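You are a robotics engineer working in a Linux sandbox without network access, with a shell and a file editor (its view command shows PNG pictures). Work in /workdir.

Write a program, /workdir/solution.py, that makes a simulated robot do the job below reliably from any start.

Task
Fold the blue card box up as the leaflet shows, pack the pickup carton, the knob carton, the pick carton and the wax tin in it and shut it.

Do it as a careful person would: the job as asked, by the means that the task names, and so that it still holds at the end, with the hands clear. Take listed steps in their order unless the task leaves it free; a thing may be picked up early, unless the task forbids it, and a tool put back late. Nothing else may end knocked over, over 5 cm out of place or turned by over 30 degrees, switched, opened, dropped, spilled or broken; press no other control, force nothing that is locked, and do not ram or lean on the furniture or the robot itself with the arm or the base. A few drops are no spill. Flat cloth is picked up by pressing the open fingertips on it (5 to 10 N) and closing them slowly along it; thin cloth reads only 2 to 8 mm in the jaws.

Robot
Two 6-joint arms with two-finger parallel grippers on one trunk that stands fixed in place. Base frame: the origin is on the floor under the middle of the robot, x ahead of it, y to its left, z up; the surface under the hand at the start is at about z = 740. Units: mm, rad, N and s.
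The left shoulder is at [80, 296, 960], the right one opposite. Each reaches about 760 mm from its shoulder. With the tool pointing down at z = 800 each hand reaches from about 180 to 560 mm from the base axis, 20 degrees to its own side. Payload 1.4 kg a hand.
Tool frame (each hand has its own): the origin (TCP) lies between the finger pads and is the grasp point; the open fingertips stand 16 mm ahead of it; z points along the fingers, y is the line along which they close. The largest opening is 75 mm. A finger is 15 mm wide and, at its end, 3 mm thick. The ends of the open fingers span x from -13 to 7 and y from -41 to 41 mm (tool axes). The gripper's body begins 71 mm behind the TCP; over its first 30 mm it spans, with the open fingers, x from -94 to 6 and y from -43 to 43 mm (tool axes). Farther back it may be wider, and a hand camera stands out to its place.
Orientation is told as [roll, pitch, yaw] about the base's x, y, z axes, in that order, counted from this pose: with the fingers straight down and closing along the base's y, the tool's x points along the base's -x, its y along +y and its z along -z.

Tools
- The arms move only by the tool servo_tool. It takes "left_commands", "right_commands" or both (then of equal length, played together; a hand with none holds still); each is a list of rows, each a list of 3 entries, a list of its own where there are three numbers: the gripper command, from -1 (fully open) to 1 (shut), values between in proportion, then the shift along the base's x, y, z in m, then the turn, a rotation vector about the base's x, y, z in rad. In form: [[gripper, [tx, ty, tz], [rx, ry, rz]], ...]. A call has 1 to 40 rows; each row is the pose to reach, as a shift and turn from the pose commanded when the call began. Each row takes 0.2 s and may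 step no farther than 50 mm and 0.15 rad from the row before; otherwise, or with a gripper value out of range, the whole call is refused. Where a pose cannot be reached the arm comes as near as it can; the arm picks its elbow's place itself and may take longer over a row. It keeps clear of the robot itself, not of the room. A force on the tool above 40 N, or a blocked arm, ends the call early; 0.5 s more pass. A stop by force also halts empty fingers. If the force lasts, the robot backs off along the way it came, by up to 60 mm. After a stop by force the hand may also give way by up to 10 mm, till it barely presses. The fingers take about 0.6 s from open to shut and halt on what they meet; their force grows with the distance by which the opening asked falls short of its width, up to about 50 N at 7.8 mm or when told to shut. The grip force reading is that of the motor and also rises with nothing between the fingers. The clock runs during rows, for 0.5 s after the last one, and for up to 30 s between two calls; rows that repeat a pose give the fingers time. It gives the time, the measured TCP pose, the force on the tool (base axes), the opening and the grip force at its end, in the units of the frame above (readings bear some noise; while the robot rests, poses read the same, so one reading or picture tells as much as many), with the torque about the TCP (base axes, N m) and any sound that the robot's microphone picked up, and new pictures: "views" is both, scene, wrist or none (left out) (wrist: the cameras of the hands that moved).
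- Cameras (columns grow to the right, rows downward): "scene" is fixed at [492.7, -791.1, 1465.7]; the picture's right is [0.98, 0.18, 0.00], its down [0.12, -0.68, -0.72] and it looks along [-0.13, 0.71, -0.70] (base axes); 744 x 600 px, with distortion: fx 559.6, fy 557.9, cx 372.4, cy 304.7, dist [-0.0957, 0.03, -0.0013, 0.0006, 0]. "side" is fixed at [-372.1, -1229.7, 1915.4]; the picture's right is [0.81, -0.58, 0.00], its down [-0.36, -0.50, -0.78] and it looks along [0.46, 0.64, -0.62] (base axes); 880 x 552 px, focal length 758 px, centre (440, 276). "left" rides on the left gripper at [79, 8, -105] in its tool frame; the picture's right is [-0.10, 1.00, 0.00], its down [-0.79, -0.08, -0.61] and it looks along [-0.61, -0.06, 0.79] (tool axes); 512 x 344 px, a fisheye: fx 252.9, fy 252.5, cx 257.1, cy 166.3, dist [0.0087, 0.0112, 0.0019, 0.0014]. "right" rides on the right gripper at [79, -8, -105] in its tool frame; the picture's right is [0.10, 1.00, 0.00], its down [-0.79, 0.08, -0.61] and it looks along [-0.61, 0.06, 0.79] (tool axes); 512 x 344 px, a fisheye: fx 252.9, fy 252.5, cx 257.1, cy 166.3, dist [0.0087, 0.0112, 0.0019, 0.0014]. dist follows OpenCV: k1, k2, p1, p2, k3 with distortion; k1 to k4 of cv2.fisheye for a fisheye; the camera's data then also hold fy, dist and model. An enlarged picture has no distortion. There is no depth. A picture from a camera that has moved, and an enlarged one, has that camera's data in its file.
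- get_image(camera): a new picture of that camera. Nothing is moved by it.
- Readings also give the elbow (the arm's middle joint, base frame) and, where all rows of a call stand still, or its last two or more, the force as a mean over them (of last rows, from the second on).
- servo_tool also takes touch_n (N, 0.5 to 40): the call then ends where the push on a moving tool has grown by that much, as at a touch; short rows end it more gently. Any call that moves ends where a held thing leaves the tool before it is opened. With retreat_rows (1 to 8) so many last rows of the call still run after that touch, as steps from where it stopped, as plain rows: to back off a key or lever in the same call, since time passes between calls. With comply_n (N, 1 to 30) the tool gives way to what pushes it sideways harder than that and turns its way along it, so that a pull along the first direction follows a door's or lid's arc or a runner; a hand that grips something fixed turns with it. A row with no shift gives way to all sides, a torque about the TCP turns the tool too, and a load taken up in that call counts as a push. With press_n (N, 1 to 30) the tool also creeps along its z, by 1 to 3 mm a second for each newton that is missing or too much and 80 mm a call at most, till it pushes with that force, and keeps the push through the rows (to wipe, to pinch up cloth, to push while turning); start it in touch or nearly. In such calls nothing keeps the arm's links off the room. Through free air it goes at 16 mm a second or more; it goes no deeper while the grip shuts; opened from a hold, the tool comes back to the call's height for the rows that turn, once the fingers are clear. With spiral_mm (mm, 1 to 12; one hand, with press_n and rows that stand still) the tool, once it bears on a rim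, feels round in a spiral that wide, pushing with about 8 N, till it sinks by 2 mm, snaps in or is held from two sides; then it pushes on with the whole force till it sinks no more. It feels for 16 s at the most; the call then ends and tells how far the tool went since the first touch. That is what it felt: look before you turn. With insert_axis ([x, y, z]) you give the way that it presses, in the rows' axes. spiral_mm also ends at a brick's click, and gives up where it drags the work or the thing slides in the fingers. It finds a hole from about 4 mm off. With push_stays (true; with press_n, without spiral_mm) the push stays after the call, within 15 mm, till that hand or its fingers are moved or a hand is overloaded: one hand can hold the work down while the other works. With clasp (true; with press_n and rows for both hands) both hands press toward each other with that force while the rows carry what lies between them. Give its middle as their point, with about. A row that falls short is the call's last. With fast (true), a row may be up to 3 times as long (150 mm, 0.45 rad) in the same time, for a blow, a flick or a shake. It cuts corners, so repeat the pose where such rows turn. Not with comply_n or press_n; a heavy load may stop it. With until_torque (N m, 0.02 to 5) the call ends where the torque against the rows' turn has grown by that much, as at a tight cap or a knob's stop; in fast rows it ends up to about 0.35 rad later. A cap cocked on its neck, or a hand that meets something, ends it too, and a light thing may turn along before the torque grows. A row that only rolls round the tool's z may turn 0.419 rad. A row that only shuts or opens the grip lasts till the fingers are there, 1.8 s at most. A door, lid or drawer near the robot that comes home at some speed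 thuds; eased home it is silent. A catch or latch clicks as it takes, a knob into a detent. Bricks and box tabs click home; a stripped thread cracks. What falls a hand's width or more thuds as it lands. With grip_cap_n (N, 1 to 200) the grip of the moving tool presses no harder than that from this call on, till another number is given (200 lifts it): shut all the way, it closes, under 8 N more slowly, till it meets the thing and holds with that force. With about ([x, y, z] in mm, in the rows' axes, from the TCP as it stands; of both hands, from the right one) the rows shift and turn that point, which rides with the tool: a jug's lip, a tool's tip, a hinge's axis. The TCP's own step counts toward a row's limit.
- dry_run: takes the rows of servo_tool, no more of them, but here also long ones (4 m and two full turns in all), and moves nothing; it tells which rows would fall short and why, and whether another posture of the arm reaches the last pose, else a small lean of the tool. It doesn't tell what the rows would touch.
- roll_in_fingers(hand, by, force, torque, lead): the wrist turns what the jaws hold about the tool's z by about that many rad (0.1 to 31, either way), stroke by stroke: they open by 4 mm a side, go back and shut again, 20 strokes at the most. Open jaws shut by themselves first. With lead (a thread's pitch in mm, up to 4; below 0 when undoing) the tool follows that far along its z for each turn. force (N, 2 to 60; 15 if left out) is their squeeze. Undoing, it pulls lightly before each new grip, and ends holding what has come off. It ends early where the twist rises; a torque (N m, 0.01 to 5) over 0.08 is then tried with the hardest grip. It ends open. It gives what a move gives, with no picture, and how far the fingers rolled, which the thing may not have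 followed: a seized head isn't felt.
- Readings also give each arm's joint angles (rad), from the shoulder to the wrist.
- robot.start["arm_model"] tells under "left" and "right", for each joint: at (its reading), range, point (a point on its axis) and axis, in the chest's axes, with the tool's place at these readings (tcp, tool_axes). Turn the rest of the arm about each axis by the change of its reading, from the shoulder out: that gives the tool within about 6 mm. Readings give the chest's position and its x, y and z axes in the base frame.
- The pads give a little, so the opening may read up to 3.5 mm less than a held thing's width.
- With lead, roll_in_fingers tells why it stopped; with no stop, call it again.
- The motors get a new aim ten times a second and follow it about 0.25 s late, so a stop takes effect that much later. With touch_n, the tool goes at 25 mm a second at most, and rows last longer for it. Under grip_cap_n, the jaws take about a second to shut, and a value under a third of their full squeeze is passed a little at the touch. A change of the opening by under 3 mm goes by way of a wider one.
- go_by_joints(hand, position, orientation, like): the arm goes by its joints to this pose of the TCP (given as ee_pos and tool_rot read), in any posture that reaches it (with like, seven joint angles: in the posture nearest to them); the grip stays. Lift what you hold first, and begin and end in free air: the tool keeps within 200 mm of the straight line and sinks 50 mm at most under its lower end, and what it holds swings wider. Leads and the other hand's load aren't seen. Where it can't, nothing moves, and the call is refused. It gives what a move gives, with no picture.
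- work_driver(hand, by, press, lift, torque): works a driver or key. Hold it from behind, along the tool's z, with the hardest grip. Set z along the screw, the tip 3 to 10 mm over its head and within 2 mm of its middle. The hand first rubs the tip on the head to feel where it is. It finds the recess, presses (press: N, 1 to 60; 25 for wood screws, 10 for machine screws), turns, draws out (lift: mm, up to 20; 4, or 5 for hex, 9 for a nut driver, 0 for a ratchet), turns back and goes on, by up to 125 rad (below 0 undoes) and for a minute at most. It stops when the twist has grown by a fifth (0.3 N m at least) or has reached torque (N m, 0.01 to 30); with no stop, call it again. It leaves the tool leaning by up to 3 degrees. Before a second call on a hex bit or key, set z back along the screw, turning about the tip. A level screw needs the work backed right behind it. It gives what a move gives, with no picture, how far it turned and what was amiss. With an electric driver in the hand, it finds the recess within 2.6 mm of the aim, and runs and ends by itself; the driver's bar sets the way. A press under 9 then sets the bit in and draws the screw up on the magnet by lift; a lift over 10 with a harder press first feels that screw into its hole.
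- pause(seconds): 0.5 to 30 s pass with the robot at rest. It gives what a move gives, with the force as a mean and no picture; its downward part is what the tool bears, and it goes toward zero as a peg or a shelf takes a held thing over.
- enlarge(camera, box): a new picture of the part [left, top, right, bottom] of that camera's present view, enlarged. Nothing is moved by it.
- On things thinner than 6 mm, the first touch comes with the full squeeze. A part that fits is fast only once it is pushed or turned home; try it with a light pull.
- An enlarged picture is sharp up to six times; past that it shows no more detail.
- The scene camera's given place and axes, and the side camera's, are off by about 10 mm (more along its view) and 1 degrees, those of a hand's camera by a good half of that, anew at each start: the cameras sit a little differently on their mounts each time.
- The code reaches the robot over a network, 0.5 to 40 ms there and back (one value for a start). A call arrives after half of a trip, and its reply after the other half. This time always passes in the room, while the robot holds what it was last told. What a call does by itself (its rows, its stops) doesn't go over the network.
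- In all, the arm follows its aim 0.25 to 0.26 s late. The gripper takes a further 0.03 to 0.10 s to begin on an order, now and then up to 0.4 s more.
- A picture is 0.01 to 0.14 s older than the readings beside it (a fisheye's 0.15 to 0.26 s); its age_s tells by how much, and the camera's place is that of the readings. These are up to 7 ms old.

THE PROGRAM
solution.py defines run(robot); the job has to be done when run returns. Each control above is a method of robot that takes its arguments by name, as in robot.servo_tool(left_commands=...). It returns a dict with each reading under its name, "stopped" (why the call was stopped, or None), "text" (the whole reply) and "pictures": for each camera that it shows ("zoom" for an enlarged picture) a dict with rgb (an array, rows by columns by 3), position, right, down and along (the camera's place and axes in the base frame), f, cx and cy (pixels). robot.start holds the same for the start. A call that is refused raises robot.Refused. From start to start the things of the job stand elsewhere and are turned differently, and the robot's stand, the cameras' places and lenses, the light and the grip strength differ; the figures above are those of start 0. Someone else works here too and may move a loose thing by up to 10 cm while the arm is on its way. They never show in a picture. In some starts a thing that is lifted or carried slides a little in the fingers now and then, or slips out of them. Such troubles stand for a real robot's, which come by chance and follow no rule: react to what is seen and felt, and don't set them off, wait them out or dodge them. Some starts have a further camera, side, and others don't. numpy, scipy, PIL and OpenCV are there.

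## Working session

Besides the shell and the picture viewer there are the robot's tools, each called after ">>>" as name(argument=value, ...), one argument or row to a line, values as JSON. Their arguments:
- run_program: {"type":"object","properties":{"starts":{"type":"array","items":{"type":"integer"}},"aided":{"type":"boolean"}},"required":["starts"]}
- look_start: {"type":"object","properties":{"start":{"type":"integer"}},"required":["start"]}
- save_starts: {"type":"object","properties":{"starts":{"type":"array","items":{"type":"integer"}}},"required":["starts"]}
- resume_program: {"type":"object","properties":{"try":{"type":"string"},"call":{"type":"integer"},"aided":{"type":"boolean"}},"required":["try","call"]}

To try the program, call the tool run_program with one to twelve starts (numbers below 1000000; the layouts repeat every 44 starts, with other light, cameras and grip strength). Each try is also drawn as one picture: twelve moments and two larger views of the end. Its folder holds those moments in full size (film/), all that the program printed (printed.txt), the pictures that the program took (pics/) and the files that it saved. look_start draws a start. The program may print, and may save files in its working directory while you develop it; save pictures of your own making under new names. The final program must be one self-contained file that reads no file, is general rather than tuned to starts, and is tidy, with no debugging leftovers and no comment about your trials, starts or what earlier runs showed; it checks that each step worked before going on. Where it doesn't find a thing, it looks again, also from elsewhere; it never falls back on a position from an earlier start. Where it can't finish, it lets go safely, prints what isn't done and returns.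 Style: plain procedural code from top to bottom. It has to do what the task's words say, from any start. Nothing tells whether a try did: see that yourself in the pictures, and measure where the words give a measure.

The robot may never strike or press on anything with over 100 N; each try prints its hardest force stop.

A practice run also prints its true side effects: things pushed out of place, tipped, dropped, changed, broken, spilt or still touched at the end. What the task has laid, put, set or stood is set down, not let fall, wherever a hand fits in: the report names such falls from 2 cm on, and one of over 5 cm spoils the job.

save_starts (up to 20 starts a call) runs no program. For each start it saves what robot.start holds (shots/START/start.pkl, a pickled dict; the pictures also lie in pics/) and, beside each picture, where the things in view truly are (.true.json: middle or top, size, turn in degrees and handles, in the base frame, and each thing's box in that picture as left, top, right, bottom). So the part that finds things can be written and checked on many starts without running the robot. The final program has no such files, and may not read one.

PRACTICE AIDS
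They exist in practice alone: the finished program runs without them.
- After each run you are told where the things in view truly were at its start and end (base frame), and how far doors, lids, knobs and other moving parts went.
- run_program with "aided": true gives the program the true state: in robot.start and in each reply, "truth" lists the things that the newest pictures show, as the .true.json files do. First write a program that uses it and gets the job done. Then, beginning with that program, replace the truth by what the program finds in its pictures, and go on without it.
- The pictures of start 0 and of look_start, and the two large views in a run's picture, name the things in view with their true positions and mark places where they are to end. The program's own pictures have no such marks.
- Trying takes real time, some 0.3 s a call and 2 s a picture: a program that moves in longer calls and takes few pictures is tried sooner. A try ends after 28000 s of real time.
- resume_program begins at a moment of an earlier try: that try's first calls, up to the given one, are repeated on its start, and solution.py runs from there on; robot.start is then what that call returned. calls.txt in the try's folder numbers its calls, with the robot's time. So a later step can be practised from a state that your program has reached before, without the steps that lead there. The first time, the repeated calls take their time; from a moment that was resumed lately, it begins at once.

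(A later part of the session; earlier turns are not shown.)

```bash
    move('right', behind_box(box, -1, 12, 2))
    arms['right']['hold'] = (10, -88)
    astride = astride_ridge(state, 1.2, clear=7)
    leans = np.linspace(42, deg(np.arcsin(-astride.R[:, 2] @ ahead)), 6)[1:]
    move('left', *(astride_ridge(state, 1.2, lean=lean, gap=75) for lean in leans), astride, step=12)
    settle('left', 1.5, 1)
    for flap, lid in ((85, 67), (103, 68), (103, 74), (102, 78)):
        states = states_between(state, {**state, 'flap': flap, 'lid': lid}, 3)
        move('left', *(astride_ridge(each, np.interp(each['lid'], (67, 74, 84), (1.2, 2.2, 4)),
                                     0.077 * (each['flap'] - rest)) for each in states), step=6)
        state = states[-1]
    gap = goal('left').gap
    move('left', *(astride_ridge(state, 2, lean=lean, gap=wide) for lean, wide in ((35, gap), (20, gap + 4), (8, 58))), step=6)
    move('left', *(astride_ridge({**state, 'lid': lid}, force, lean=8, gap=58) for lid, force in ((86, 3), (90, 4), (91, 8))),
         step=5)
    state['lid'] = 90
    move('left', *(astride_ridge(state, lean=8, gap=58, above=above) for above in (0, 12)), step=4)
    move('left', astride_ridge(state, lean=8, gap=58, above=70))
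    let_go('right')
    expect(8, {'back': 90, 'lid': 90})
    expect(2, {'flap': 88})


def shut_once():
    inspect('back', 'lid')
    make_room(plan_lid, LID_STATION)
    lower_lid()
    tuck_flap()
    wait(3)
    inspect('back', 'lid')


def shut():
    for _ in range(4):
        persist(shut_once)
        if box['back'] > 82 and box['back'] + box['lid'] > 174:
            return
        expect(15, {'flap': 65})
        persist(inspect, 'flap')
    raise Failure('the lid does not stay shut')


def withdraw():
    """Sets down what is still carried and takes both hands out of the way."""
    if carrying('left'):
        pose = true_pose('left')
        move('left', shifted(pose._replace(gap=0), (TABLE + 22 - pose.p[2]) * UP), step=8)
        grip('left', 75)
        back_off()
    for hand in SIDE:
        park(hand)


STEPS = [('finding the things', lambda: persist(survey)), ('the side walls', fold_sides), ('the front ears', fold_front_ears),
         ('the front wall', lock_front), ('the back ears', fold_back_ears), ('the wings and the flap', fold_lid_edges),
         ('the back wall', raise_back), ('packing', pack_all), ('shutting', shut)]


def begin(robot):
    link.update(robot=robot, clicked=False, lots=np.random.default_rng(0))
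    now.update(robot.start)
    for hand in SIDE:
        arms[hand] = dict(goal=measured(hand), aim=measured(hand), lead=np.zeros(6), offset=np.zeros(6), hold=None)
    start_belief(robot.start)


def run(robot):
    begin(robot)
    for index, (_, step) in enumerate(STEPS):
        try:
            step()
        except Failure as reason:
            print(f'Stopped: {reason}. Not done:', ', '.join(name for name, _ in STEPS[index:]))
            break
    try:
        persist(withdraw, tries=3)
    except Failure as reason:
        print(f'The hands could not be parked: {reason}')
E
cat > ../x/log.py <<'E'
# ---- development logging
import pickle,time,traceback,base64
DEV=dict(n=0,depth=0,shots=0,stop=None,resume=None); LOG=open('log.txt','w'); TRACE=[]
AB={'right side':'side-','left side':'side+','right front ear':'front ear-','left front ear':'front ear+','right back ear':'back ear-','left back ear':'back ear+','front wall':'front','wall top':'top','inner wall':'inner','back wall':'back','lid':'lid','right lid wing':'wing-','left lid wing':'wing+','lid flap':'flap'}
SH={'side':'S','front ear':'FE','back ear':'BE','wing':'W','front':'FW','top':'WT','inner':'IW','back':'BW','lid':'LID','flap':'FL'}
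def short(n): b=n.rstrip('+-'); return SH.get(b,b)+n[len(b):]
def say(*a): print(f"{DEV['n']:4d} {now.get('time',0):5.0f}",' '*DEV['depth']+' '.join(map(str,a)),file=LOG,flush=True)
def truth():
    T={}
    for t in now.get('truth',[]):
        n=t['name']
        if n=='blue card box': T.update(x=t['centre'][0],y=t['centre'][1],turn=wrapped(t['yaw']+180))
        elif 'now' in t and 'blue' in n: T[AB[n[14:]]]=t['now']
        elif n in ITEMS: T[n]=np.r_[t['centre'],t['yaw']]
    return T
class Spy:
    def __init__(s,r): s.r=r; s.start=r.start; s.Refused=r.Refused
    def __getattr__(s,name):
        def call(**k):
            r=getattr(s.r,name)(**k); DEV['n']+=1
            TRACE.append(dict(n=DEV['n'],name=name,k={a:(len(b) if isinstance(b,list) else b) for a,b in k.items()},arms={h:dict(arms[h]) for h in arms},box=dict(box),r={a:b for a,b in r.items() if a!='pictures'}))
            t=r['text']
            if r.get('stopped'): say('STOP',r['stopped'][:130])
            for w in ('click','thud','crack','would meet','short of','could not'):
                if w in t: i=t.index(w); say('TEXT',t[max(0,i-50):i+50].replace('\n',' '))
            return r
        return call
def fmt(a):
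    if isinstance(a,Plan): return f'P({a.score:.0f} {a.grasp} {a.hold and a.hold[0]})'.replace("'",'')
    if isinstance(a,dict): return '('+' '.join(f'{a[k]:.0f}' for k in ('x','y','turn'))+')' if 'turn' in a else str(a).replace("'",'')
    if isinstance(a,(float,np.floating)): return f'{a:.0f}'
    if isinstance(a,np.ndarray): return str(a.round()) if a.size<5 else '.'
    if isinstance(a,tuple): return ' '.join(map(fmt,a))
    return '.' if callable(a) or isinstance(a,list) else str(a)
def traced(name,result=False,quiet=False):
    f=globals()[name]
    def g(*a,**k):
        if not quiet: say(name,*map(fmt,a))
        DEV['depth']+=1; t=time.process_time()
        try:
            r=f(*a,**k)
            if result: say(name+' ->',fmt(r),f'{time.process_time()-t:.0f}s')
            return r
        except (Setback,Failure) as e:
            if not hasattr(e,'told'): e.told=1; say('!!',type(e).__name__,str(e)[:130])
            raise
        finally: DEV['depth']-=1
    globals()[name]=g
for n_ in 'fold crease lift bend move_box put_aside drag_nearer pack pick_up put_down sight roll_front press_front swing_back lower_lid tuck_flap back_off hold_down'.split(): traced(n_)
for n_ in 'choose_place make_room'.split(): traced(n_,True,True)
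for n_ in 'approach inspect travel'.split(): traced(n_,False,True)
_study,_find=study,find_item
def study(shot):
    b0={k:v.copy() for k,v in belief.items()}; box0=dict(box); t=time.process_time(); ok=_study(shot); T=truth(); DEV['shots']+=1
    pickle.dump(dict(shot=shot._replace(rgb=shot.rgb.round().astype(np.uint8),blue=None,contrast=None,seen=None),belief=b0,after=belief['mean'].copy(),load=goal(shot.hand).load,T=T,n=DEV['n'],room={k:room[k] for k in ('near','far')},wood=lenses[shot.hand].get('wood')),open(f"shot{DEV['shots']:03d}.pkl",'wb'))
    _,w,th=agreement(shot,belief['mean'])
    pos=' '.join(f"{box[k]:.0f}"+(f"({box[k]-T[k]:+.0f})" if k in T else '') for k in ('x','y','turn'))
    ang=[f"{short(k)}={box[k]:.0f}"+('?' if doubt(k)>3.5 else '')+(f"/{T[k]:.0f}" if k in T else '') for k in FOLDS if abs(box[k]-box0[k])>2.5 or doubt(k)>3.5 or b0['cov'][3+FOLDS.index(k),3+FOLDS.index(k)]>12 or k in T and abs(T[k]-box[k])>3]
    say(f"look#{DEV['shots']}{shot.hand[0]}",'ok' if ok else 'BAD',f'{(w*th).sum():.0f}/{w.sum():.0f}',pos,*ang); return ok
def find_item(shot,name,base=0.0):
    r=_find(shot,name,base); T=truth()
    if DEV['shots']>12: say('item',name,f'{r[0]:.2f}',fmt(r[1]),fmt(T.get(name)))
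    return r
def snapshot(k):
    pickle.dump(dict(k=k,n=DEV['n'],shots=DEV['shots'],belief=belief,arms={h:{a:tuple(b) if isinstance(b,Way) else b for a,b in arms[h].items()} for h in arms},box=box,items=items,room=room,wood={h:lenses[h].get('wood') for h in SIDE},lots=link['lots']),open(f'state{k}.pkl','wb'))
def run(robot):
    t0=time.process_time(); begin(Spy(robot)); first=0
    pickle.dump({h:{k:v for k,v in lenses[h].items()} for h in SIDE},open('lenses.pkl','wb'))
    if DEV['resume']:
        S=pickle.loads(base64.b64decode(DEV['resume'])); first=S['k']; DEV.update(n=S['n'],shots=S['shots']); link['lots']=S['lots']
        for a,b in ((belief,'belief'),(box,'box'),(items,'items'),(room,'room')): a.update(S[b])
        for h in SIDE:
            arms[h]={a:Way(*b) if a in('goal','aim') else b for a,b in S['arms'][h].items()}
            if S['wood'][h] is not None: lenses[h]['wood']=S['wood'][h]
    try:
        for k,(name,step) in enumerate(STEPS):
            if k<first: continue
            if k==DEV['stop']: break
            if k: snapshot(k)
            say('==',k,name,f'cpu {time.process_time()-t0:.0f}'); step()
            if k==0: say('room',room['near'],room['far'],*[n[:6]+fmt(p) for n,p in items.items()])
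        else: k+=1
        snapshot(k); print('reached',k); persist(withdraw)
    except Failure as e: print('FAILED in',k,e)
    except Exception: say(traceback.format_exc()); print('CRASH in',k,traceback.format_exc()[-400:])
    finally:
        pickle.dump([{**t,'arms':{h:{a:tuple(b) if isinstance(b,Way) else b for a,b in x.items()} for h,x in t['arms'].items()}} for t in TRACE],open('trace.pkl','wb'))
E
cd ..; cat > build.py <<'E'
"""build.py [dev suffix | stop=K | from=RUN:K ...]: concatenates the sources (and dev suffixes) into solution.py"""
import sys,glob,base64,pickle
src=''.join(open(f).read() for f in sorted(glob.glob('/workdir/dev/src/[0-9]_*.py'))).rstrip()+'\n'
for a in sys.argv[1:]:
    if a.startswith('stop='): src+=f"DEV['stop']={a[5:]}\n"
    elif a.startswith('from='):
        run,k=a[5:].split(':'); raw=open(f'/workdir/runs/{run}/state{k}.pkl','rb').read(); print('resume at call',pickle.loads(raw)['n'])
        src+=f"DEV['resume']={base64.b64encode(raw)!r}\n"
    else: src+='\n'+open(f'/workdir/dev/x/{a}.py').read()
open('/workdir/solution.py','w').write(src)
E
python3 build.py log; python3 -m pyflakes ../solution.py 2>&1 | head; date
```

```text
python3.13: No module named pyflakes
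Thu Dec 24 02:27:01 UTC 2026
```

```bash
cd /workdir/dev; ls -la src x; wc -l src/*; cat build.py; cat x/log.py
```

```text
src:
total 124
drwxr-xr-x 2 agent agent  4096 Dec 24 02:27 .
drwxr-xr-x 4 agent agent  4096 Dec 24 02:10 ..
-rw-r--r-- 1 agent agent  5402 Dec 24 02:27 1_arm.py
-rw-r--r-- 1 agent agent  4408 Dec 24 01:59 2_box.py
-rw-r--r-- 1 agent agent 10404 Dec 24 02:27 3_ways.py
-rw-r--r-- 1 agent agent  9862 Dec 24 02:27 4_plan.py
-rw-r--r-- 1 agent agent  9627 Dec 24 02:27 5_motion.py
-rw-r--r-- 1 agent agent 19597 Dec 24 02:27 6_sight.py
-rw-r--r-- 1 agent agent  7815 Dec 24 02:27 7_table.py
-rw-r--r-- 1 agent agent  5438 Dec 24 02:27 8_look.py
-rw-r--r-- 1 agent agent 26223 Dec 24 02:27 9_steps.py

x:
total 24
drwxr-xr-x 2 agent agent 4096 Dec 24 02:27 .
drwxr-xr-x 4 agent agent 4096 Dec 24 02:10 ..
-rw-r--r-- 1 agent agent 5943 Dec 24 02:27 log.py
-rw-r--r-- 1 agent agent  833 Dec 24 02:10 survey0.py
-rw-r--r-- 1 agent agent 1131 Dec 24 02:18 survey1.py
  152 src/1_arm.py
  106 src/2_box.py
  201 src/3_ways.py
  205 src/4_plan.py
  243 src/5_motion.py
  382 src/6_sight.py
  157 src/7_table.py
  125 src/8_look.py
  645 src/9_steps.py
 2216 total
"""build.py [dev suffix | stop=K | from=RUN:K ...]: concatenates the sources (and dev suffixes) into solution.py"""
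import sys,glob,base64,pickle
src=''.join(open(f).read() for f in sorted(glob.glob('/workdir/dev/src/[0-9]_*.py'))).rstrip()+'\n'
for a in sys.argv[1:]:
    if a.startswith('stop='): src+=f"DEV['stop']={a[5:]}\n"
    elif a.startswith('from='):
        run,k=a[5:].split(':'); raw=open(f'/workdir/runs/{run}/state{k}.pkl','rb').read(); print('resume at call',pickle.loads(raw)['n'])
        src+=f"DEV['resume']={base64.b64encode(raw)!r}\n"
    else: src+='\n'+open(f'/workdir/dev/x/{a}.py').read()
open('/workdir/solution.py','w').write(src)
# ---- development logging
import pickle,time,traceback,base64
DEV=dict(n=0,depth=0,shots=0,stop=None,resume=None); LOG=open('log.txt','w'); TRACE=[]
AB={'right side':'side-','left side':'side+','right front ear':'front ear-','left front ear':'front ear+','right back ear':'back ear-','left back ear':'back ear+','front wall':'front','wall top':'top','inner wall':'inner','back wall':'back','lid':'lid','right lid wing':'wing-','left lid wing':'wing+','lid flap':'flap'}
SH={'side':'S','front ear':'FE','back ear':'BE','wing':'W','front':'FW','top':'WT','inner':'IW','back':'BW','lid':'LID','flap':'FL'}
def short(n): b=n.rstrip('+-'); return SH.get(b,b)+n[len(b):]
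def say(*a): print(f"{DEV['n']:4d} {now.get('time',0):5.0f}",' '*DEV['depth']+' '.join(map(str,a)),file=LOG,flush=True)
def truth():
    T={}
    for t in now.get('truth',[]):
        n=t['name']
        if n=='blue card box': T.update(x=t['centre'][0],y=t['centre'][1],turn=wrapped(t['yaw']+180))
        elif 'now' in t and 'blue' in n: T[AB[n[14:]]]=t['now']
        elif n in ITEMS: T[n]=np.r_[t['centre'],t['yaw']]
    return T
class Spy:
    def __init__(s,r): s.r=r; s.start=r.start; s.Refused=r.Refused
    def __getattr__(s,name):
        def call(**k):
            r=getattr(s.r,name)(**k); DEV['n']+=1
            TRACE.append(dict(n=DEV['n'],name=name,k={a:(len(b) if isinstance(b,list) else b) for a,b in k.items()},arms={h:dict(arms[h]) for h in arms},box=dict(box),r={a:b for a,b in r.items() if a!='pictures'}))
            t=r['text']
            if r.get('stopped'): say('STOP',r['stopped'][:130])
            for w in ('click','thud','crack','would meet','short of','could not'):
                if w in t: i=t.index(w); say('TEXT',t[max(0,i-50):i+50].replace('\n',' '))
            return r
        return call
def fmt(a):
    if isinstance(a,Plan): return f'P({a.score:.0f} {a.grasp} {a.hold and a.hold[0]})'.replace("'",'')
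    if isinstance(a,dict): return '('+' '.join(f'{a[k]:.0f}' for k in ('x','y','turn'))+')' if 'turn' in a else str(a).replace("'",'')
    if isinstance(a,(float,np.floating)): return f'{a:.0f}'
    if isinstance(a,np.ndarray): return str(a.round()) if a.size<5 else '.'
    if isinstance(a,tuple): return ' '.join(map(fmt,a))
    return '.' if callable(a) or isinstance(a,list) else str(a)
def traced(name,result=False,quiet=False):
    f=globals()[name]
    def g(*a,**k):
        if not quiet: say(name,*map(fmt,a))
        DEV['depth']+=1; t=time.process_time()
        try:
            r=f(*a,**k)
            if result: say(name+' ->',fmt(r),f'{time.process_time()-t:.0f}s')
            return r
        except (Setback,Failure) as e:
            if not hasattr(e,'told'): e.told=1; say('!!',type(e).__name__,str(e)[:130])
            raise
        finally: DEV['depth']-=1
    globals()[name]=g
for n_ in 'fold crease lift bend move_box put_aside drag_nearer pack pick_up put_down sight roll_front press_front swing_back lower_lid tuck_flap back_off hold_down'.split(): traced(n_)
for n_ in 'choose_place make_room'.split(): traced(n_,True,True)
for n_ in 'approach inspect travel'.split(): traced(n_,False,True)
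_study,_find=study,find_item
def study(shot):
    b0={k:v.copy() for k,v in belief.items()}; box0=dict(box); t=time.process_time(); ok=_study(shot); T=truth(); DEV['shots']+=1
    pickle.dump(dict(shot=shot._replace(rgb=shot.rgb.round().astype(np.uint8),blue=None,contrast=None,seen=None),belief=b0,after=belief['mean'].copy(),load=goal(shot.hand).load,T=T,n=DEV['n'],room={k:room[k] for k in ('near','far')},wood=lenses[shot.hand].get('wood')),open(f"shot{DEV['shots']:03d}.pkl",'wb'))
    _,w,th=agreement(shot,belief['mean'])
    pos=' '.join(f"{box[k]:.0f}"+(f"({box[k]-T[k]:+.0f})" if k in T else '') for k in ('x','y','turn'))
    ang=[f"{short(k)}={box[k]:.0f}"+('?' if doubt(k)>3.5 else '')+(f"/{T[k]:.0f}" if k in T else '') for k in FOLDS if abs(box[k]-box0[k])>2.5 or doubt(k)>3.5 or b0['cov'][3+FOLDS.index(k),3+FOLDS.index(k)]>12 or k in T and abs(T[k]-box[k])>3]
    say(f"look#{DEV['shots']}{shot.hand[0]}",'ok' if ok else 'BAD',f'{(w*th).sum():.0f}/{w.sum():.0f}',pos,*ang); return ok
def find_item(shot,name,base=0.0):
    r=_find(shot,name,base); T=truth()
    if DEV['shots']>12: say('item',name,f'{r[0]:.2f}',fmt(r[1]),fmt(T.get(name)))
    return r
def snapshot(k):
    pickle.dump(dict(k=k,n=DEV['n'],shots=DEV['shots'],belief=belief,arms={h:{a:tuple(b) if isinstance(b,Way) else b for a,b in arms[h].items()} for h in arms},box=box,items=items,room=room,wood={h:lenses[h].get('wood') for h in SIDE},lots=link['lots']),open(f'state{k}.pkl','wb'))
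def run(robot):
    t0=time.process_time(); begin(Spy(robot)); first=0
    pickle.dump({h:{k:v for k,v in lenses[h].items()} for h in SIDE},open('lenses.pkl','wb'))
    if DEV['resume']:
        S=pickle.loads(base64.b64decode(DEV['resume'])); first=S['k']; DEV.update(n=S['n'],shots=S['shots']); link['lots']=S['lots']
        for a,b in ((belief,'belief'),(box,'box'),(items,'items'),(room,'room')): a.update(S[b])
        for h in SIDE:
            arms[h]={a:Way(*b) if a in('goal','aim') else b for a,b in S['arms'][h].items()}
            if S['wood'][h] is not None: lenses[h]['wood']=S['wood'][h]
    try:
        for k,(name,step) in enumerate(STEPS):
            if k<first: continue
            if k==DEV['stop']: break
            if k: snapshot(k)
            say('==',k,name,f'cpu {time.process_time()-t0:.0f}'); step()
            if k==0: say('room',room['near'],room['far'],*[n[:6]+fmt(p) for n,p in items.items()])
        else: k+=1
        snapshot(k); print('reached',k); persist(withdraw)
    except Failure as e: print('FAILED in',k,e)
    except Exception: say(traceback.format_exc()); print('CRASH in',k,traceback.format_exc()[-400:])
    finally:
        pickle.dump([{**t,'arms':{h:{a:tuple(b) if isinstance(b,Way) else b for a,b in x.items()} for h,x in t['arms'].items()}} for t in TRACE],open('trace.pkl','wb'))
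```

```bash
cd /workdir/dev; cat src/1_arm.py src/2_box.py src/3_ways.py
```

```text
"""Folds the blue card box up, packs the four spares in it and shuts it.

The box is tracked as a jointed model that is fitted to the hand cameras' pictures; the same
fit calibrates the arms. Each fold is planned for both hands (one holds, one folds), played
with the expected forces fed forward, and measured before the next one begins.
Lengths are in mm, forces in N, and angles in degrees except for the arms' joints.
"""
from collections import namedtuple
from itertools import product

import cv2
import numpy as np
from scipy import ndimage
from scipy.spatial.transform import Rotation

rad, deg, norm = np.radians, np.degrees, np.linalg.norm


class Setback(Exception):
    """A move went wrong; the step may be tried again."""


class Failure(Exception):
    """A step cannot be finished."""


# ---------------------------------------------------------------- the arms

SIDE = {'left': 1, 'right': -1}
OTHER = {'left': 'right', 'right': 'left'}
TABLE = 740.0
UP = np.array([0.0, 0.0, 1.0])
DOWNWARD = np.diag([-1.0, 1.0, -1.0])
TIP = np.array([-3.0, 0.0, 16.0])  # the shut fingertips, in the tool's axes
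JOINT_REF = rad([0, 0, 90, 90, 90, 0])
JOINT_MIN = np.array([-2.583, -1.535, 0.035, -1.535, 0.035, -2.059])
JOINT_MAX = np.array([3.019, 2.059, 3.054, 1.535, 3.106, 2.059])
JOINT_STIFFNESS = np.array([80, 80, 80, 10, 10, 10]) * 1000.0  # N mm a rad
JOINT_FRICTION = rad([0.3, 0.65, 0.5, 0.45, 0.35, 0.35])  # by how much a joint trails its aim

# A pose of the TCP, the opening, and the force and torque that the hand is to exert there.
Way = namedtuple('Way', 'p R gap load', defaults=(0.0, np.zeros(6)))


def spin(axis, angle):
    """Rotation matrices about the x, y or z axis (0, 1, 2); the angle is in rad."""
    c, s = np.cos(angle), np.sin(angle)
    i, j = (axis + 1) % 3, (axis + 2) % 3
    R = np.zeros(np.shape(angle) + (3, 3))
    R[..., axis, axis] = 1
    R[..., i, i] = R[..., j, j] = c
    R[..., j, i], R[..., i, j] = s, -s
    return R


def from_rotvec(vector):
    return Rotation.from_rotvec(vector).as_matrix()


def to_rotvec(R):
    return Rotation.from_matrix(R).as_rotvec()


def sin(angle):
    return np.sin(rad(angle))


def cos(angle):
    return np.cos(rad(angle))


def wrapped(angle, period=360):
    return (angle + period / 2) % period - period / 2


def links(hand, q):
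    """Origin and axes of the upper arm, the forearm, both wrist links and the tool."""
    s, d = SIDE[hand], np.asarray(q) - JOINT_REF
    R1 = spin(2, -s * d[..., 0])
    R2 = R1 @ spin(1, d[..., 1])
    R3 = R2 @ spin(1, d[..., 2])
    R4 = R3 @ spin(1, d[..., 3])
    R5 = R4 @ spin(0, s * d[..., 4])
    R6 = R5 @ spin(2, s * d[..., 5])
    shoulder = R1 @ [20, 0, 0] + [60, 300 * s, 960]
    elbow = shoulder + R2 @ [0, 0, 264]
    wrist = elbow + R3 @ [245, 0, 60]
    knuckle = wrist + R4 @ [0, 0, -74]
    return [(shoulder, R2), (elbow, R3), (wrist, R4), (knuckle, R5),
            (knuckle + R6 @ [-44, 0, -166.3], R6 @ DOWNWARD)]


def forward(hand, q):
    return links(hand, q)[-1]


def inverse(hand, p, R):
    """Joint angles for tool poses, and how far (rad) they are within the arm's range."""
    s, flange = SIDE[hand], R @ DOWNWARD
    knuckle = p + flange @ [44, 0, 166.3] - [60, 300 * s, 960]
    azimuth = np.arctan2(knuckle[..., 1], knuckle[..., 0])
    M = spin(2, -azimuth) @ flange
    pitch = np.arctan2(M[..., 0, 2], M[..., 2, 2])
    tilt = np.arcsin(np.clip(-M[..., 1, 2], -1, 1))
    roll = np.arctan2(M[..., 1, 0], M[..., 1, 1])
    x = np.hypot(knuckle[..., 0], knuckle[..., 1]) - 20 + 74 * np.sin(pitch)
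    z = knuckle[..., 2] + 74 * np.cos(pitch)
    upper, fore = 264, np.hypot(245, 60)
    stretch = (x * x + z * z - upper ** 2 - fore ** 2) / (2 * upper * fore)
    bend = np.arccos(np.clip(stretch, -1, 1))
    lift = np.arctan2(x, z) - np.arctan2(fore * np.sin(bend), upper + fore * np.cos(bend))
    elbow = bend - np.arctan2(245, 60)
    q = JOINT_REF + np.stack([-s * azimuth, lift, elbow, pitch - lift - elbow, s * tilt, s * roll], -1)
    return q, np.minimum(np.minimum(q - JOINT_MIN, JOINT_MAX - q).min(-1), 0.88 - stretch)


def joints_at(hand, pose):
    return inverse(hand, pose[0], pose[1])[0]


def joint_axes(hand, q):
    """Direction of each joint's axis and a point on it."""
    s = SIDE[hand]
    (shoulder, R2), (elbow, _), (wrist, R4), (knuckle, R5), _ = links(hand, q)
    return (np.array([-s * UP, R2[:, 1], R2[:, 1], R2[:, 1], s * R4[:, 0], s * R5[:, 2]]),
            np.array([[60, 300 * s, 960], shoulder, elbow, wrist, knuckle, knuckle]))


def joint_give(hand, q, load):
    """How far the soft joints give when the tool exerts this load."""
    if not load.any():
        return np.zeros(6)
    axes, points = joint_axes(hand, q)
    return (np.cross(axes, forward(hand, q)[0] - points) @ load[:3] + axes @ load[3:]) / JOINT_STIFFNESS


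def fingertip(tip, R, gap=0.0, force=(0, 0, 0), finger=0, bearing=None):
    """The way point with a finger's tip (-1, 1; 0 is between them) at `tip`.

    The force acts at that same finger unless `bearing` names another.
    """
    def lever(f):
        return R @ (TIP + [0, f * gap / 2, 0])
    torque = np.cross(lever(finger if bearing is None else bearing), force)
    return Way(tip - lever(finger), R, gap, np.r_[force, torque])


def shifted(way, by):
    """The same way point elsewhere and without its load."""
    return Way(way.p + by, way.R, way.gap)


# ---------------------------------------------------------------- the box
# Blank coordinates (u, v, w) start at the floor's middle: v runs toward the front wall, w up.
# '+' marks the side that is farther from the robot. A box state is a dict of the floor's
# x, y and turn, and of each panel's fold angle.

HALF_CARD = 1.5
Panel = namedtuple('Panel', 'parent hinge outward width outline')


def mirrored(half):
    return half + [(-u, v) for u, v in half[::-1]]


def make_panels():
    panels = {
        'floor': (None, (0, 0), (0, 1), 0, mirrored([(101.5, -81.4), (101.5, 81.4)])),
        'front': ('floor', (0, 81.4), (0, 1), 53.1, mirrored([(101.5, 81.4), (101.5, 134.5)])),
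        'top': ('front', (0, 134.5), (0, 1), 6.6, mirrored([(98.5, 134.5), (98.5, 141.1)])),
        'inner': ('top', (0, 141.1), (0, 1), 50.9, mirrored([(98.5, 141.1), (96.5, 192)])),
        'back': ('floor', (0, -81.4), (0, -1), 53.1, mirrored([(101.5, -134.5), (101.5, -81.4)])),
        'lid': ('back', (0, -134.5), (0, -1), 153, mirrored([(97.1, -287.5), (97.1, -134.5)])),
        'flap': ('lid', (0, -287.5), (0, -1), 44.5, mirrored([(81, -332), (92, -287.5)]))}
    for s, mark in ((1, '+'), (-1, '-')):
        for name, parent, (u, v), (du, dv), width, outline in (
                ('side', 'floor', (101.5, 0), (1, 0), 53.5,
                 [(101.5, -78.2), (155, -78.2), (155, 78.2), (101.5, 78.2)]),
                ('front ear', 'side' + mark, (128, 78.2), (0, 1), 59.3,
                 [(103.5, 78.2), (153.5, 78.2), (153.5, 118), (143, 137.5), (103.5, 137.5)]),
                ('back ear', 'side' + mark, (128, -78.2), (0, -1), 59.3,
                 [(104.5, -137.5), (143, -137.5), (153.5, -118), (153.5, -78.2), (104.5, -78.2)]),
                ('wing', 'lid', (97.1, -222), (1, 0), 45.9,
                 [(97.1, -280), (143, -262), (143, -187), (131, -166), (117, -151), (105, -142),
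                  (97.1, -139.5)])):
            panels[name + mark] = (parent, (s * u, v), (s * du, dv), width, [(s * a, b) for a, b in outline][::s])
    return {name: Panel(*entry[:4], np.array(entry[4], float)) for name, entry in panels.items()}


PANELS = make_panels()
FOLDS = list(PANELS)[1:]
RIDGE = -287.5  # v of the crease between the lid and its flap


def hinge_axes(name):
    """In blank coordinates: along the hinge, outward over the panel, and up."""
    du, dv = PANELS[name].outward
    return np.array([[dv, du, 0], [-du, dv, 0], [0, 0, 1.0]])


def frame(box, name='floor'):
    """Rotation and shift that take a panel's blank coordinates to the base frame."""
    if name == 'floor':
        return spin(2, rad(box['turn'])), np.array([box['x'], box['y'], TABLE + HALF_CARD])
    R, t = frame(box, PANELS[name].parent)
    if not box[name]:
        return R, t
    axes, pivot = hinge_axes(name), np.r_[PANELS[name].hinge, 0]
    fold = axes @ spin(0, rad(box[name])) @ axes.T
    return R @ fold, t + R @ (pivot - fold @ pivot)


def point(box, name, u, v, w=0.0):
    R, t = frame(box, name)
    return R @ [u, v, w] + t


def over_floor(box, u, v, height):
    return point(box, 'floor', u, v, height - HALF_CARD)


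def hinge(box, name):
    """Middle of a panel's hinge and the axes that the panel has when it is unfolded."""
    R, t = frame(box, PANELS[name].parent)
    return R @ np.r_[PANELS[name].hinge, 0] + t, R @ hinge_axes(name)


def outline(box, name):
    R, t = frame(box, name)
    return PANELS[name].outline @ R[:, :2].T + t


def lineage(name):
    """The folds that move this panel."""
    return [] if name == 'floor' else [name] + lineage(PANELS[name].parent)


def carried_by(names):
    return [other for other in FOLDS if set(names) & set(lineage(other))]


def beyond_outline(name, uv):
    """Distance of blank points outside a panel's outline; negative inside."""
    corners = PANELS[name].outline
    edges = np.roll(corners, -1, 0) - corners
    normals = np.c_[edges[:, 1], -edges[:, 0]] / norm(edges, axis=1)[:, None]
    return (uv @ normals.T - (normals * corners).sum(1)).max(-1)


def states_between(a, b, count):
    return [{k: a[k] + (b[k] - a[k]) * s for k in a} for s in np.linspace(0, 1, count + 1)[1:]]


def leaning(box, yaw=0, lean_u=0, lean_v=0):
    """A downward tool, turned by yaw from the box's axes, its top leaning toward +u and +v."""
    return frame(box)[0] @ from_rotvec(rad([-lean_v, lean_u, 0])) @ spin(2, rad(yaw)) @ DOWNWARD


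# ---------------------------------------------------------------- the moves, as way points

# The outline of the shut, wedge-shaped fingers in the tool's axes.
WEDGE = np.array([(x, y * (3.5 + 0.18 * d), TIP[2] - d)
                  for d in range(0, 46, 3) for x in (7, -3, -13 - 0.84 * d) for y in (-1, 1)])
SIDEWAYS_LIMIT = 8.0  # the soft wrist counts as blocked under much more side load than this


def bearable(lean, force):
    """The part of a downward force that a leaning tool can bear."""
    return min(force, SIDEWAYS_LIMIT / max(0.1, sin(lean)))


def across_hinge(box, name, grasp, out, up, lean, gap, finger, force=(0, 0), bearing=None):
    """A way point with the fingers closing across a hinge, in that hinge's axes.

    finger 1 is the outer one, -1 the inner one; a positive lean tips the hand inward;
    the force is given as (outward, up).
    """
    origin, axes = hinge(box, name)
    flip = grasp['flip']
    R = axes @ spin(0, rad(lean)) @ spin(1, rad(grasp['pitch'])) @ spin(2, np.pi * (flip < 0)) @ DOWNWARD
    return fingertip(origin + axes @ [grasp['along'], out, up], R, gap, axes @ np.r_[0, force],
                     finger * flip, None if bearing is None else bearing * flip)


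def against(box, name, u, v, R, force=0.0, clear=0.0, within=None, drag=0.0, face=-1):
    """Shut fingers against a panel's outer (-1) or inner (1) face, their tip over (u, v)."""
    Q, t = frame(box, name)
    wedge = (WEDGE - TIP) @ R.T @ Q + [u, v, 0]
    depth = (-face * wedge[within(wedge) if within else slice(None), 2]).max()
    return fingertip(Q @ [u, v, face * (HALF_CARD + clear + depth)] + t, R, 0, Q @ [0, drag, -face * force])


def lift_way(box, name, grasp):
    """The poses that bound a lift: astride the flat panel, and rolled inward."""
    width = PANELS[name].width
    return [across_hinge(box, name, grasp, width + 10, 45, 0, 75, 1),
            across_hinge(box, name, grasp, width + 10, -1, -3, 72, 1, (0, -15), 0),
            across_hinge(box, name, grasp, 3, 3, 18, width, -1, (-3, -19)),
            across_hinge(box, name, grasp, 3, 3, LIFT_ROLL, width, -1, (-3, -13)),
            across_hinge(box, name, grasp, 0, 55, LIFT_ROLL, width + 16, -1)]


LIFT_ROLL = 37


def push_way(box, name, grasp, over):
    """The outer finger takes a raised panel's edge and bends it over to `over` degrees."""
    width, start = PANELS[name].width, np.clip(box[name], 3, 110)
    stiffness = {'side': 4.5, 'wing': 3.4, 'flap': 2.6}[name.rstrip('+-')]
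    flatten = 7 if name.startswith('side') else 2
    overlap = np.clip(width * sin(start) - 2, 4, 13)

    def at(angle, effort=1.0, clear=0.0, up=0.0):
        c, s = cos(angle), sin(angle)
        moment = effort * stiffness * (0.38 * angle + 5.6)
        if angle < 90:
            out = width * c + HALF_CARD * s
            high = width * s - HALF_CARD * c - np.interp(angle, (75, 90), (overlap, overlap + 2))
            early = np.interp(angle, (30, 75), (1, 0))
            force = (-5 * effort * early - 1.3 * moment / width * (1 - early), 0.5 * moment / width * early)
        else:
            r = np.interp(angle, (90, 120, 160), (width - overlap - 2, width - 21, width - 15))
            out, high = r * c + HALF_CARD * s, r * s - HALF_CARD * c
            force = (-moment / r * s * np.interp(angle, (100, 160), (1, 0.6)),
                     moment / r * c - effort * np.interp(angle, (135, 160), (0, flatten)))
        return across_hinge(box, name, grasp, out + clear, high + up, np.interp(angle, (60, 90), (-8, 0)),
                            np.interp(angle, (25, 80), (width + 14, 30)), 1, force)

    rest = 0.62 * (over - 9) - 12
    return ([at(start, 0, 9, 50), at(start, 0, 9, 4)],
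            [at(start, 0, 8), at(start, 0), at(start, 0.5)] + [at(a) for a in np.linspace(start, over, 21)],
            [at(a, 0) for a in np.linspace(over, rest, 7)[1:]] + [at(rest, 0, 4, 50)])


def ear_way(box, name, grasp, over):
    """The shut fingers swing an ear round its upright hinge to `over` degrees."""
    s, end = (1 if name.endswith('+') else -1), PANELS[name].outward[1]

    def at(angle, effort=1.0, clear=0.0, height=28.0):
        R = leaning(box, grasp['yaw'] + s * end * (max(angle, 55) - 90), grasp['pitch'], end * grasp['lean'])
        return against({**box, name: angle}, name, s * (101.5 + height), end * 121.2, R,
                       effort * (0.0163 * angle + 0.3), clear, lambda wedge: s * wedge[:, 0] < 156)

    before, after = at(box[name], 0, 12), at(over - 55, 0, 6, 20)
    return ([shifted(before, 60 * UP), before],
            [at(a, height=np.interp(a, (80, 145), (32, 20))) for a in np.linspace(box[name], over, 13)],
            [at(a, 0, height=20) for a in np.linspace(over, over - 55, 5)[1:]] + [after, shifted(after, 65 * UP)])


def nudge_way(box, name, grasp, to):
    """The shut fingers push a standing panel a little way in or out."""
    way_in = np.sign(to - box[name])
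    r = PANELS[name].width - 15

    def at(angle, force=0.0, clear=0.0):
        off = way_in * (HALF_CARD + 5.5 + clear)
        return across_hinge(box, name, grasp, r * cos(angle) + off * sin(angle), r * sin(angle) - off * cos(angle),
                            0, 0, 0, (-way_in * force * sin(angle), way_in * force * cos(angle)))

    before, after = at(box[name], 0, 9), at(to - 14 * way_in, 0, 6)
    return ([shifted(before, 50 * UP), before],
            [at(a, f) for a, f in zip(np.linspace(box[name], to, 4), (0.5, 1.5, 2.5, 3))],
            [at(to - 6 * way_in), after, shifted(after, 50 * UP)])


# Rolling the front over: the angles of the front wall, its top and the inner wall's added
# bend; the hand's lean and opening; the forces across and along the inner wall; and how far
# from its hinge the finger bears.
ROLL = np.array([(0, 0, 0, 28, 0, 0, 0, 48), (20, 7, 12, 28, 0, 2, 0, 40), (45, 8, 14, 28, 0, 3, 0, 36),
                 (70, 8, 14, 28, 0, 3.5, 0, 28), (89, 10, 16, 28, 60, 6, 1, 17), (90, 30, 18, 25, 60, 10, 3.5, 18),
                 (90, 60, 18, 18, 56, 10, 3.5, 22), (90, 80, 20, 8, 46, 10, 3, 26)], float)


def roll_states(box):
    rows = [[np.interp(x, range(len(ROLL)), column) for column in ROLL.T] for x in np.arange(0, 7.1, 0.5)]
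    bend = min(box['inner'], 20)
    return [({**box, 'front': row[0], 'top': row[1], 'inner': bend + row[2]}, row[3:]) for row in rows]


def roll_way(box, grasp):
    """The fingers raise the front wall by the inner wall and turn that down over the ears."""
    way = []
    for state, (lean, gap, across, along, r) in roll_states(box):
        R = leaning(box, 0, grasp['pitch'], lean)
        if state['front'] < 89:
            tip = against(state, 'inner', 0, 141.1 + r, R, within=lambda wedge: wedge[:, 1] < 192.5).p + R @ TIP
        else:
            tip = point(state, 'inner', 0, 141.1 + r, -HALF_CARD)
        way.append(fingertip(tip, R, gap, frame(state, 'inner')[0] @ [0, along, across], -1))
    return way


def astride_front(box, grasp, height, gap, force=0.0):
    """The fingers on both sides of the doubled front wall."""
    return fingertip(point(box, 'floor', 0, 82.9, height), leaning(box, 0, grasp['pitch']), gap, -force * UP, 1, 0)


def pinch_wall(box, name, grasp, height, gap):
    thick = name == 'front'
    return across_hinge(box, name, grasp, -3.3 * thick, height, 0, gap, 0)


def pinch_flap(box, gap, r=22.0, force=0.0):
    """The fingers on both sides of the flap, coming from its edge."""
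    Q, t = frame(box, 'flap')
    R = np.c_[np.cross(Q[:, 2], Q[:, 1]), Q[:, 2], Q[:, 1]]
    return fingertip(Q @ [-40, RIDGE - r, 0] + t, R, gap, force * frame(box, 'lid')[0][:, 2])


def behind_lid(box, force=0.0, clear=0.0):
    """The shut fingers behind the lid, just under its ridge."""
    slope = box['back'] + box['lid']
    lean = np.interp(slope, (10, 60, 125, 156), (28, 22, 22, 34))
    R, ahead = leaning(box, 0, 0, -lean), frame(box)[0][:, 1]
    if slope + lean < 100:
        tip = point(box, 'lid', -35, RIDGE) + 20 * R[:, 2] - (9 + clear) * R[:, 1]
    else:
        tip = point(box, 'lid', -35, RIDGE + 20, -HALF_CARD - clear - 3.5 * abs(sin(slope + lean)))
    return fingertip(tip, R, 0, force * (frame(box, 'lid')[0][:, 2] + np.interp(slope, (20, 70), (1.2, 0)) * ahead))


def astride_ridge(box, on_lid=0.0, on_flap=0.0, lean=None, gap=None, above=0.0, clear=0.0):
    """One fingertip on the lid and, unless lean and gap are given, the other on the flap."""
    inner = point(box, 'lid', 45, RIDGE + 25, -HALF_CARD - above)
    span = (point(box, 'flap', 45, RIDGE - 31, -HALF_CARD - clear) - inner) @ frame(box)[0]
    gap = norm(span) if gap is None else gap
    R = leaning(box, 0, 0, deg(np.arctan2(-span[2], span[1])) if lean is None else lean)
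    way = fingertip(inner, R, gap, on_lid * frame(box, 'lid')[0][:, 2], -1)
    return way._replace(load=way.load + fingertip(inner, R, gap, on_flap * frame(box, 'flap')[0][:, 2], 1).load)


def standing(place, height, grasp, gap, force=(0, 0, 0)):
    """The fingertips level, their lowest corner this high over a place (x, y, turn)."""
    R = spin(2, rad(place[2] + grasp['yaw'])) @ spin(1, rad(grasp['pitch'])) @ DOWNWARD
    return fingertip(np.r_[place[:2], TABLE + height + 10 * abs(sin(grasp['pitch']))], R, gap, force)


def astride_item(place, height, grasp, gap):
    """The fingers on both sides of a spare, their pads at its middle."""
    ahead = 8 * sin(-grasp['pitch']) - 2
    turn = place[2] + grasp['yaw']
    return standing(place + ahead * np.array([cos(turn), sin(turn), 0]), height, grasp, gap)


def drag_way(start, end, top, grasp, gap):
    """The fingertips press on a thing whose top is this high, and slide it over the table."""
    down = -bearable(abs(grasp['pitch']) + 20, 10) * UP
    pull = down + np.r_[0.36 * norm(down) * (end - start)[:2] / norm((end - start)[:2]), 0]
    return [standing(place, top + height, grasp, gap, force) for place, height, force in (
        (start, 55, 0 * UP), (start, 7, 0 * UP), (start, -7, 0 * UP), (start, -5, down), (start, -5, pull),
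        (end, -5, pull), (end, -5, down), (end, 0, 0 * UP), (end, 55, 0 * UP))]


def behind_box(box, height, down=0.0, ahead=0.0):
    """The shut fingers on the table behind the back wall, as a stop for the box."""
    return fingertip(over_floor(box, 10, -88.5 - 0.16 * max(height, 0), height), leaning(box, 0, 0, -9), 0,
                     frame(box)[0] @ [0, ahead, -down])
```

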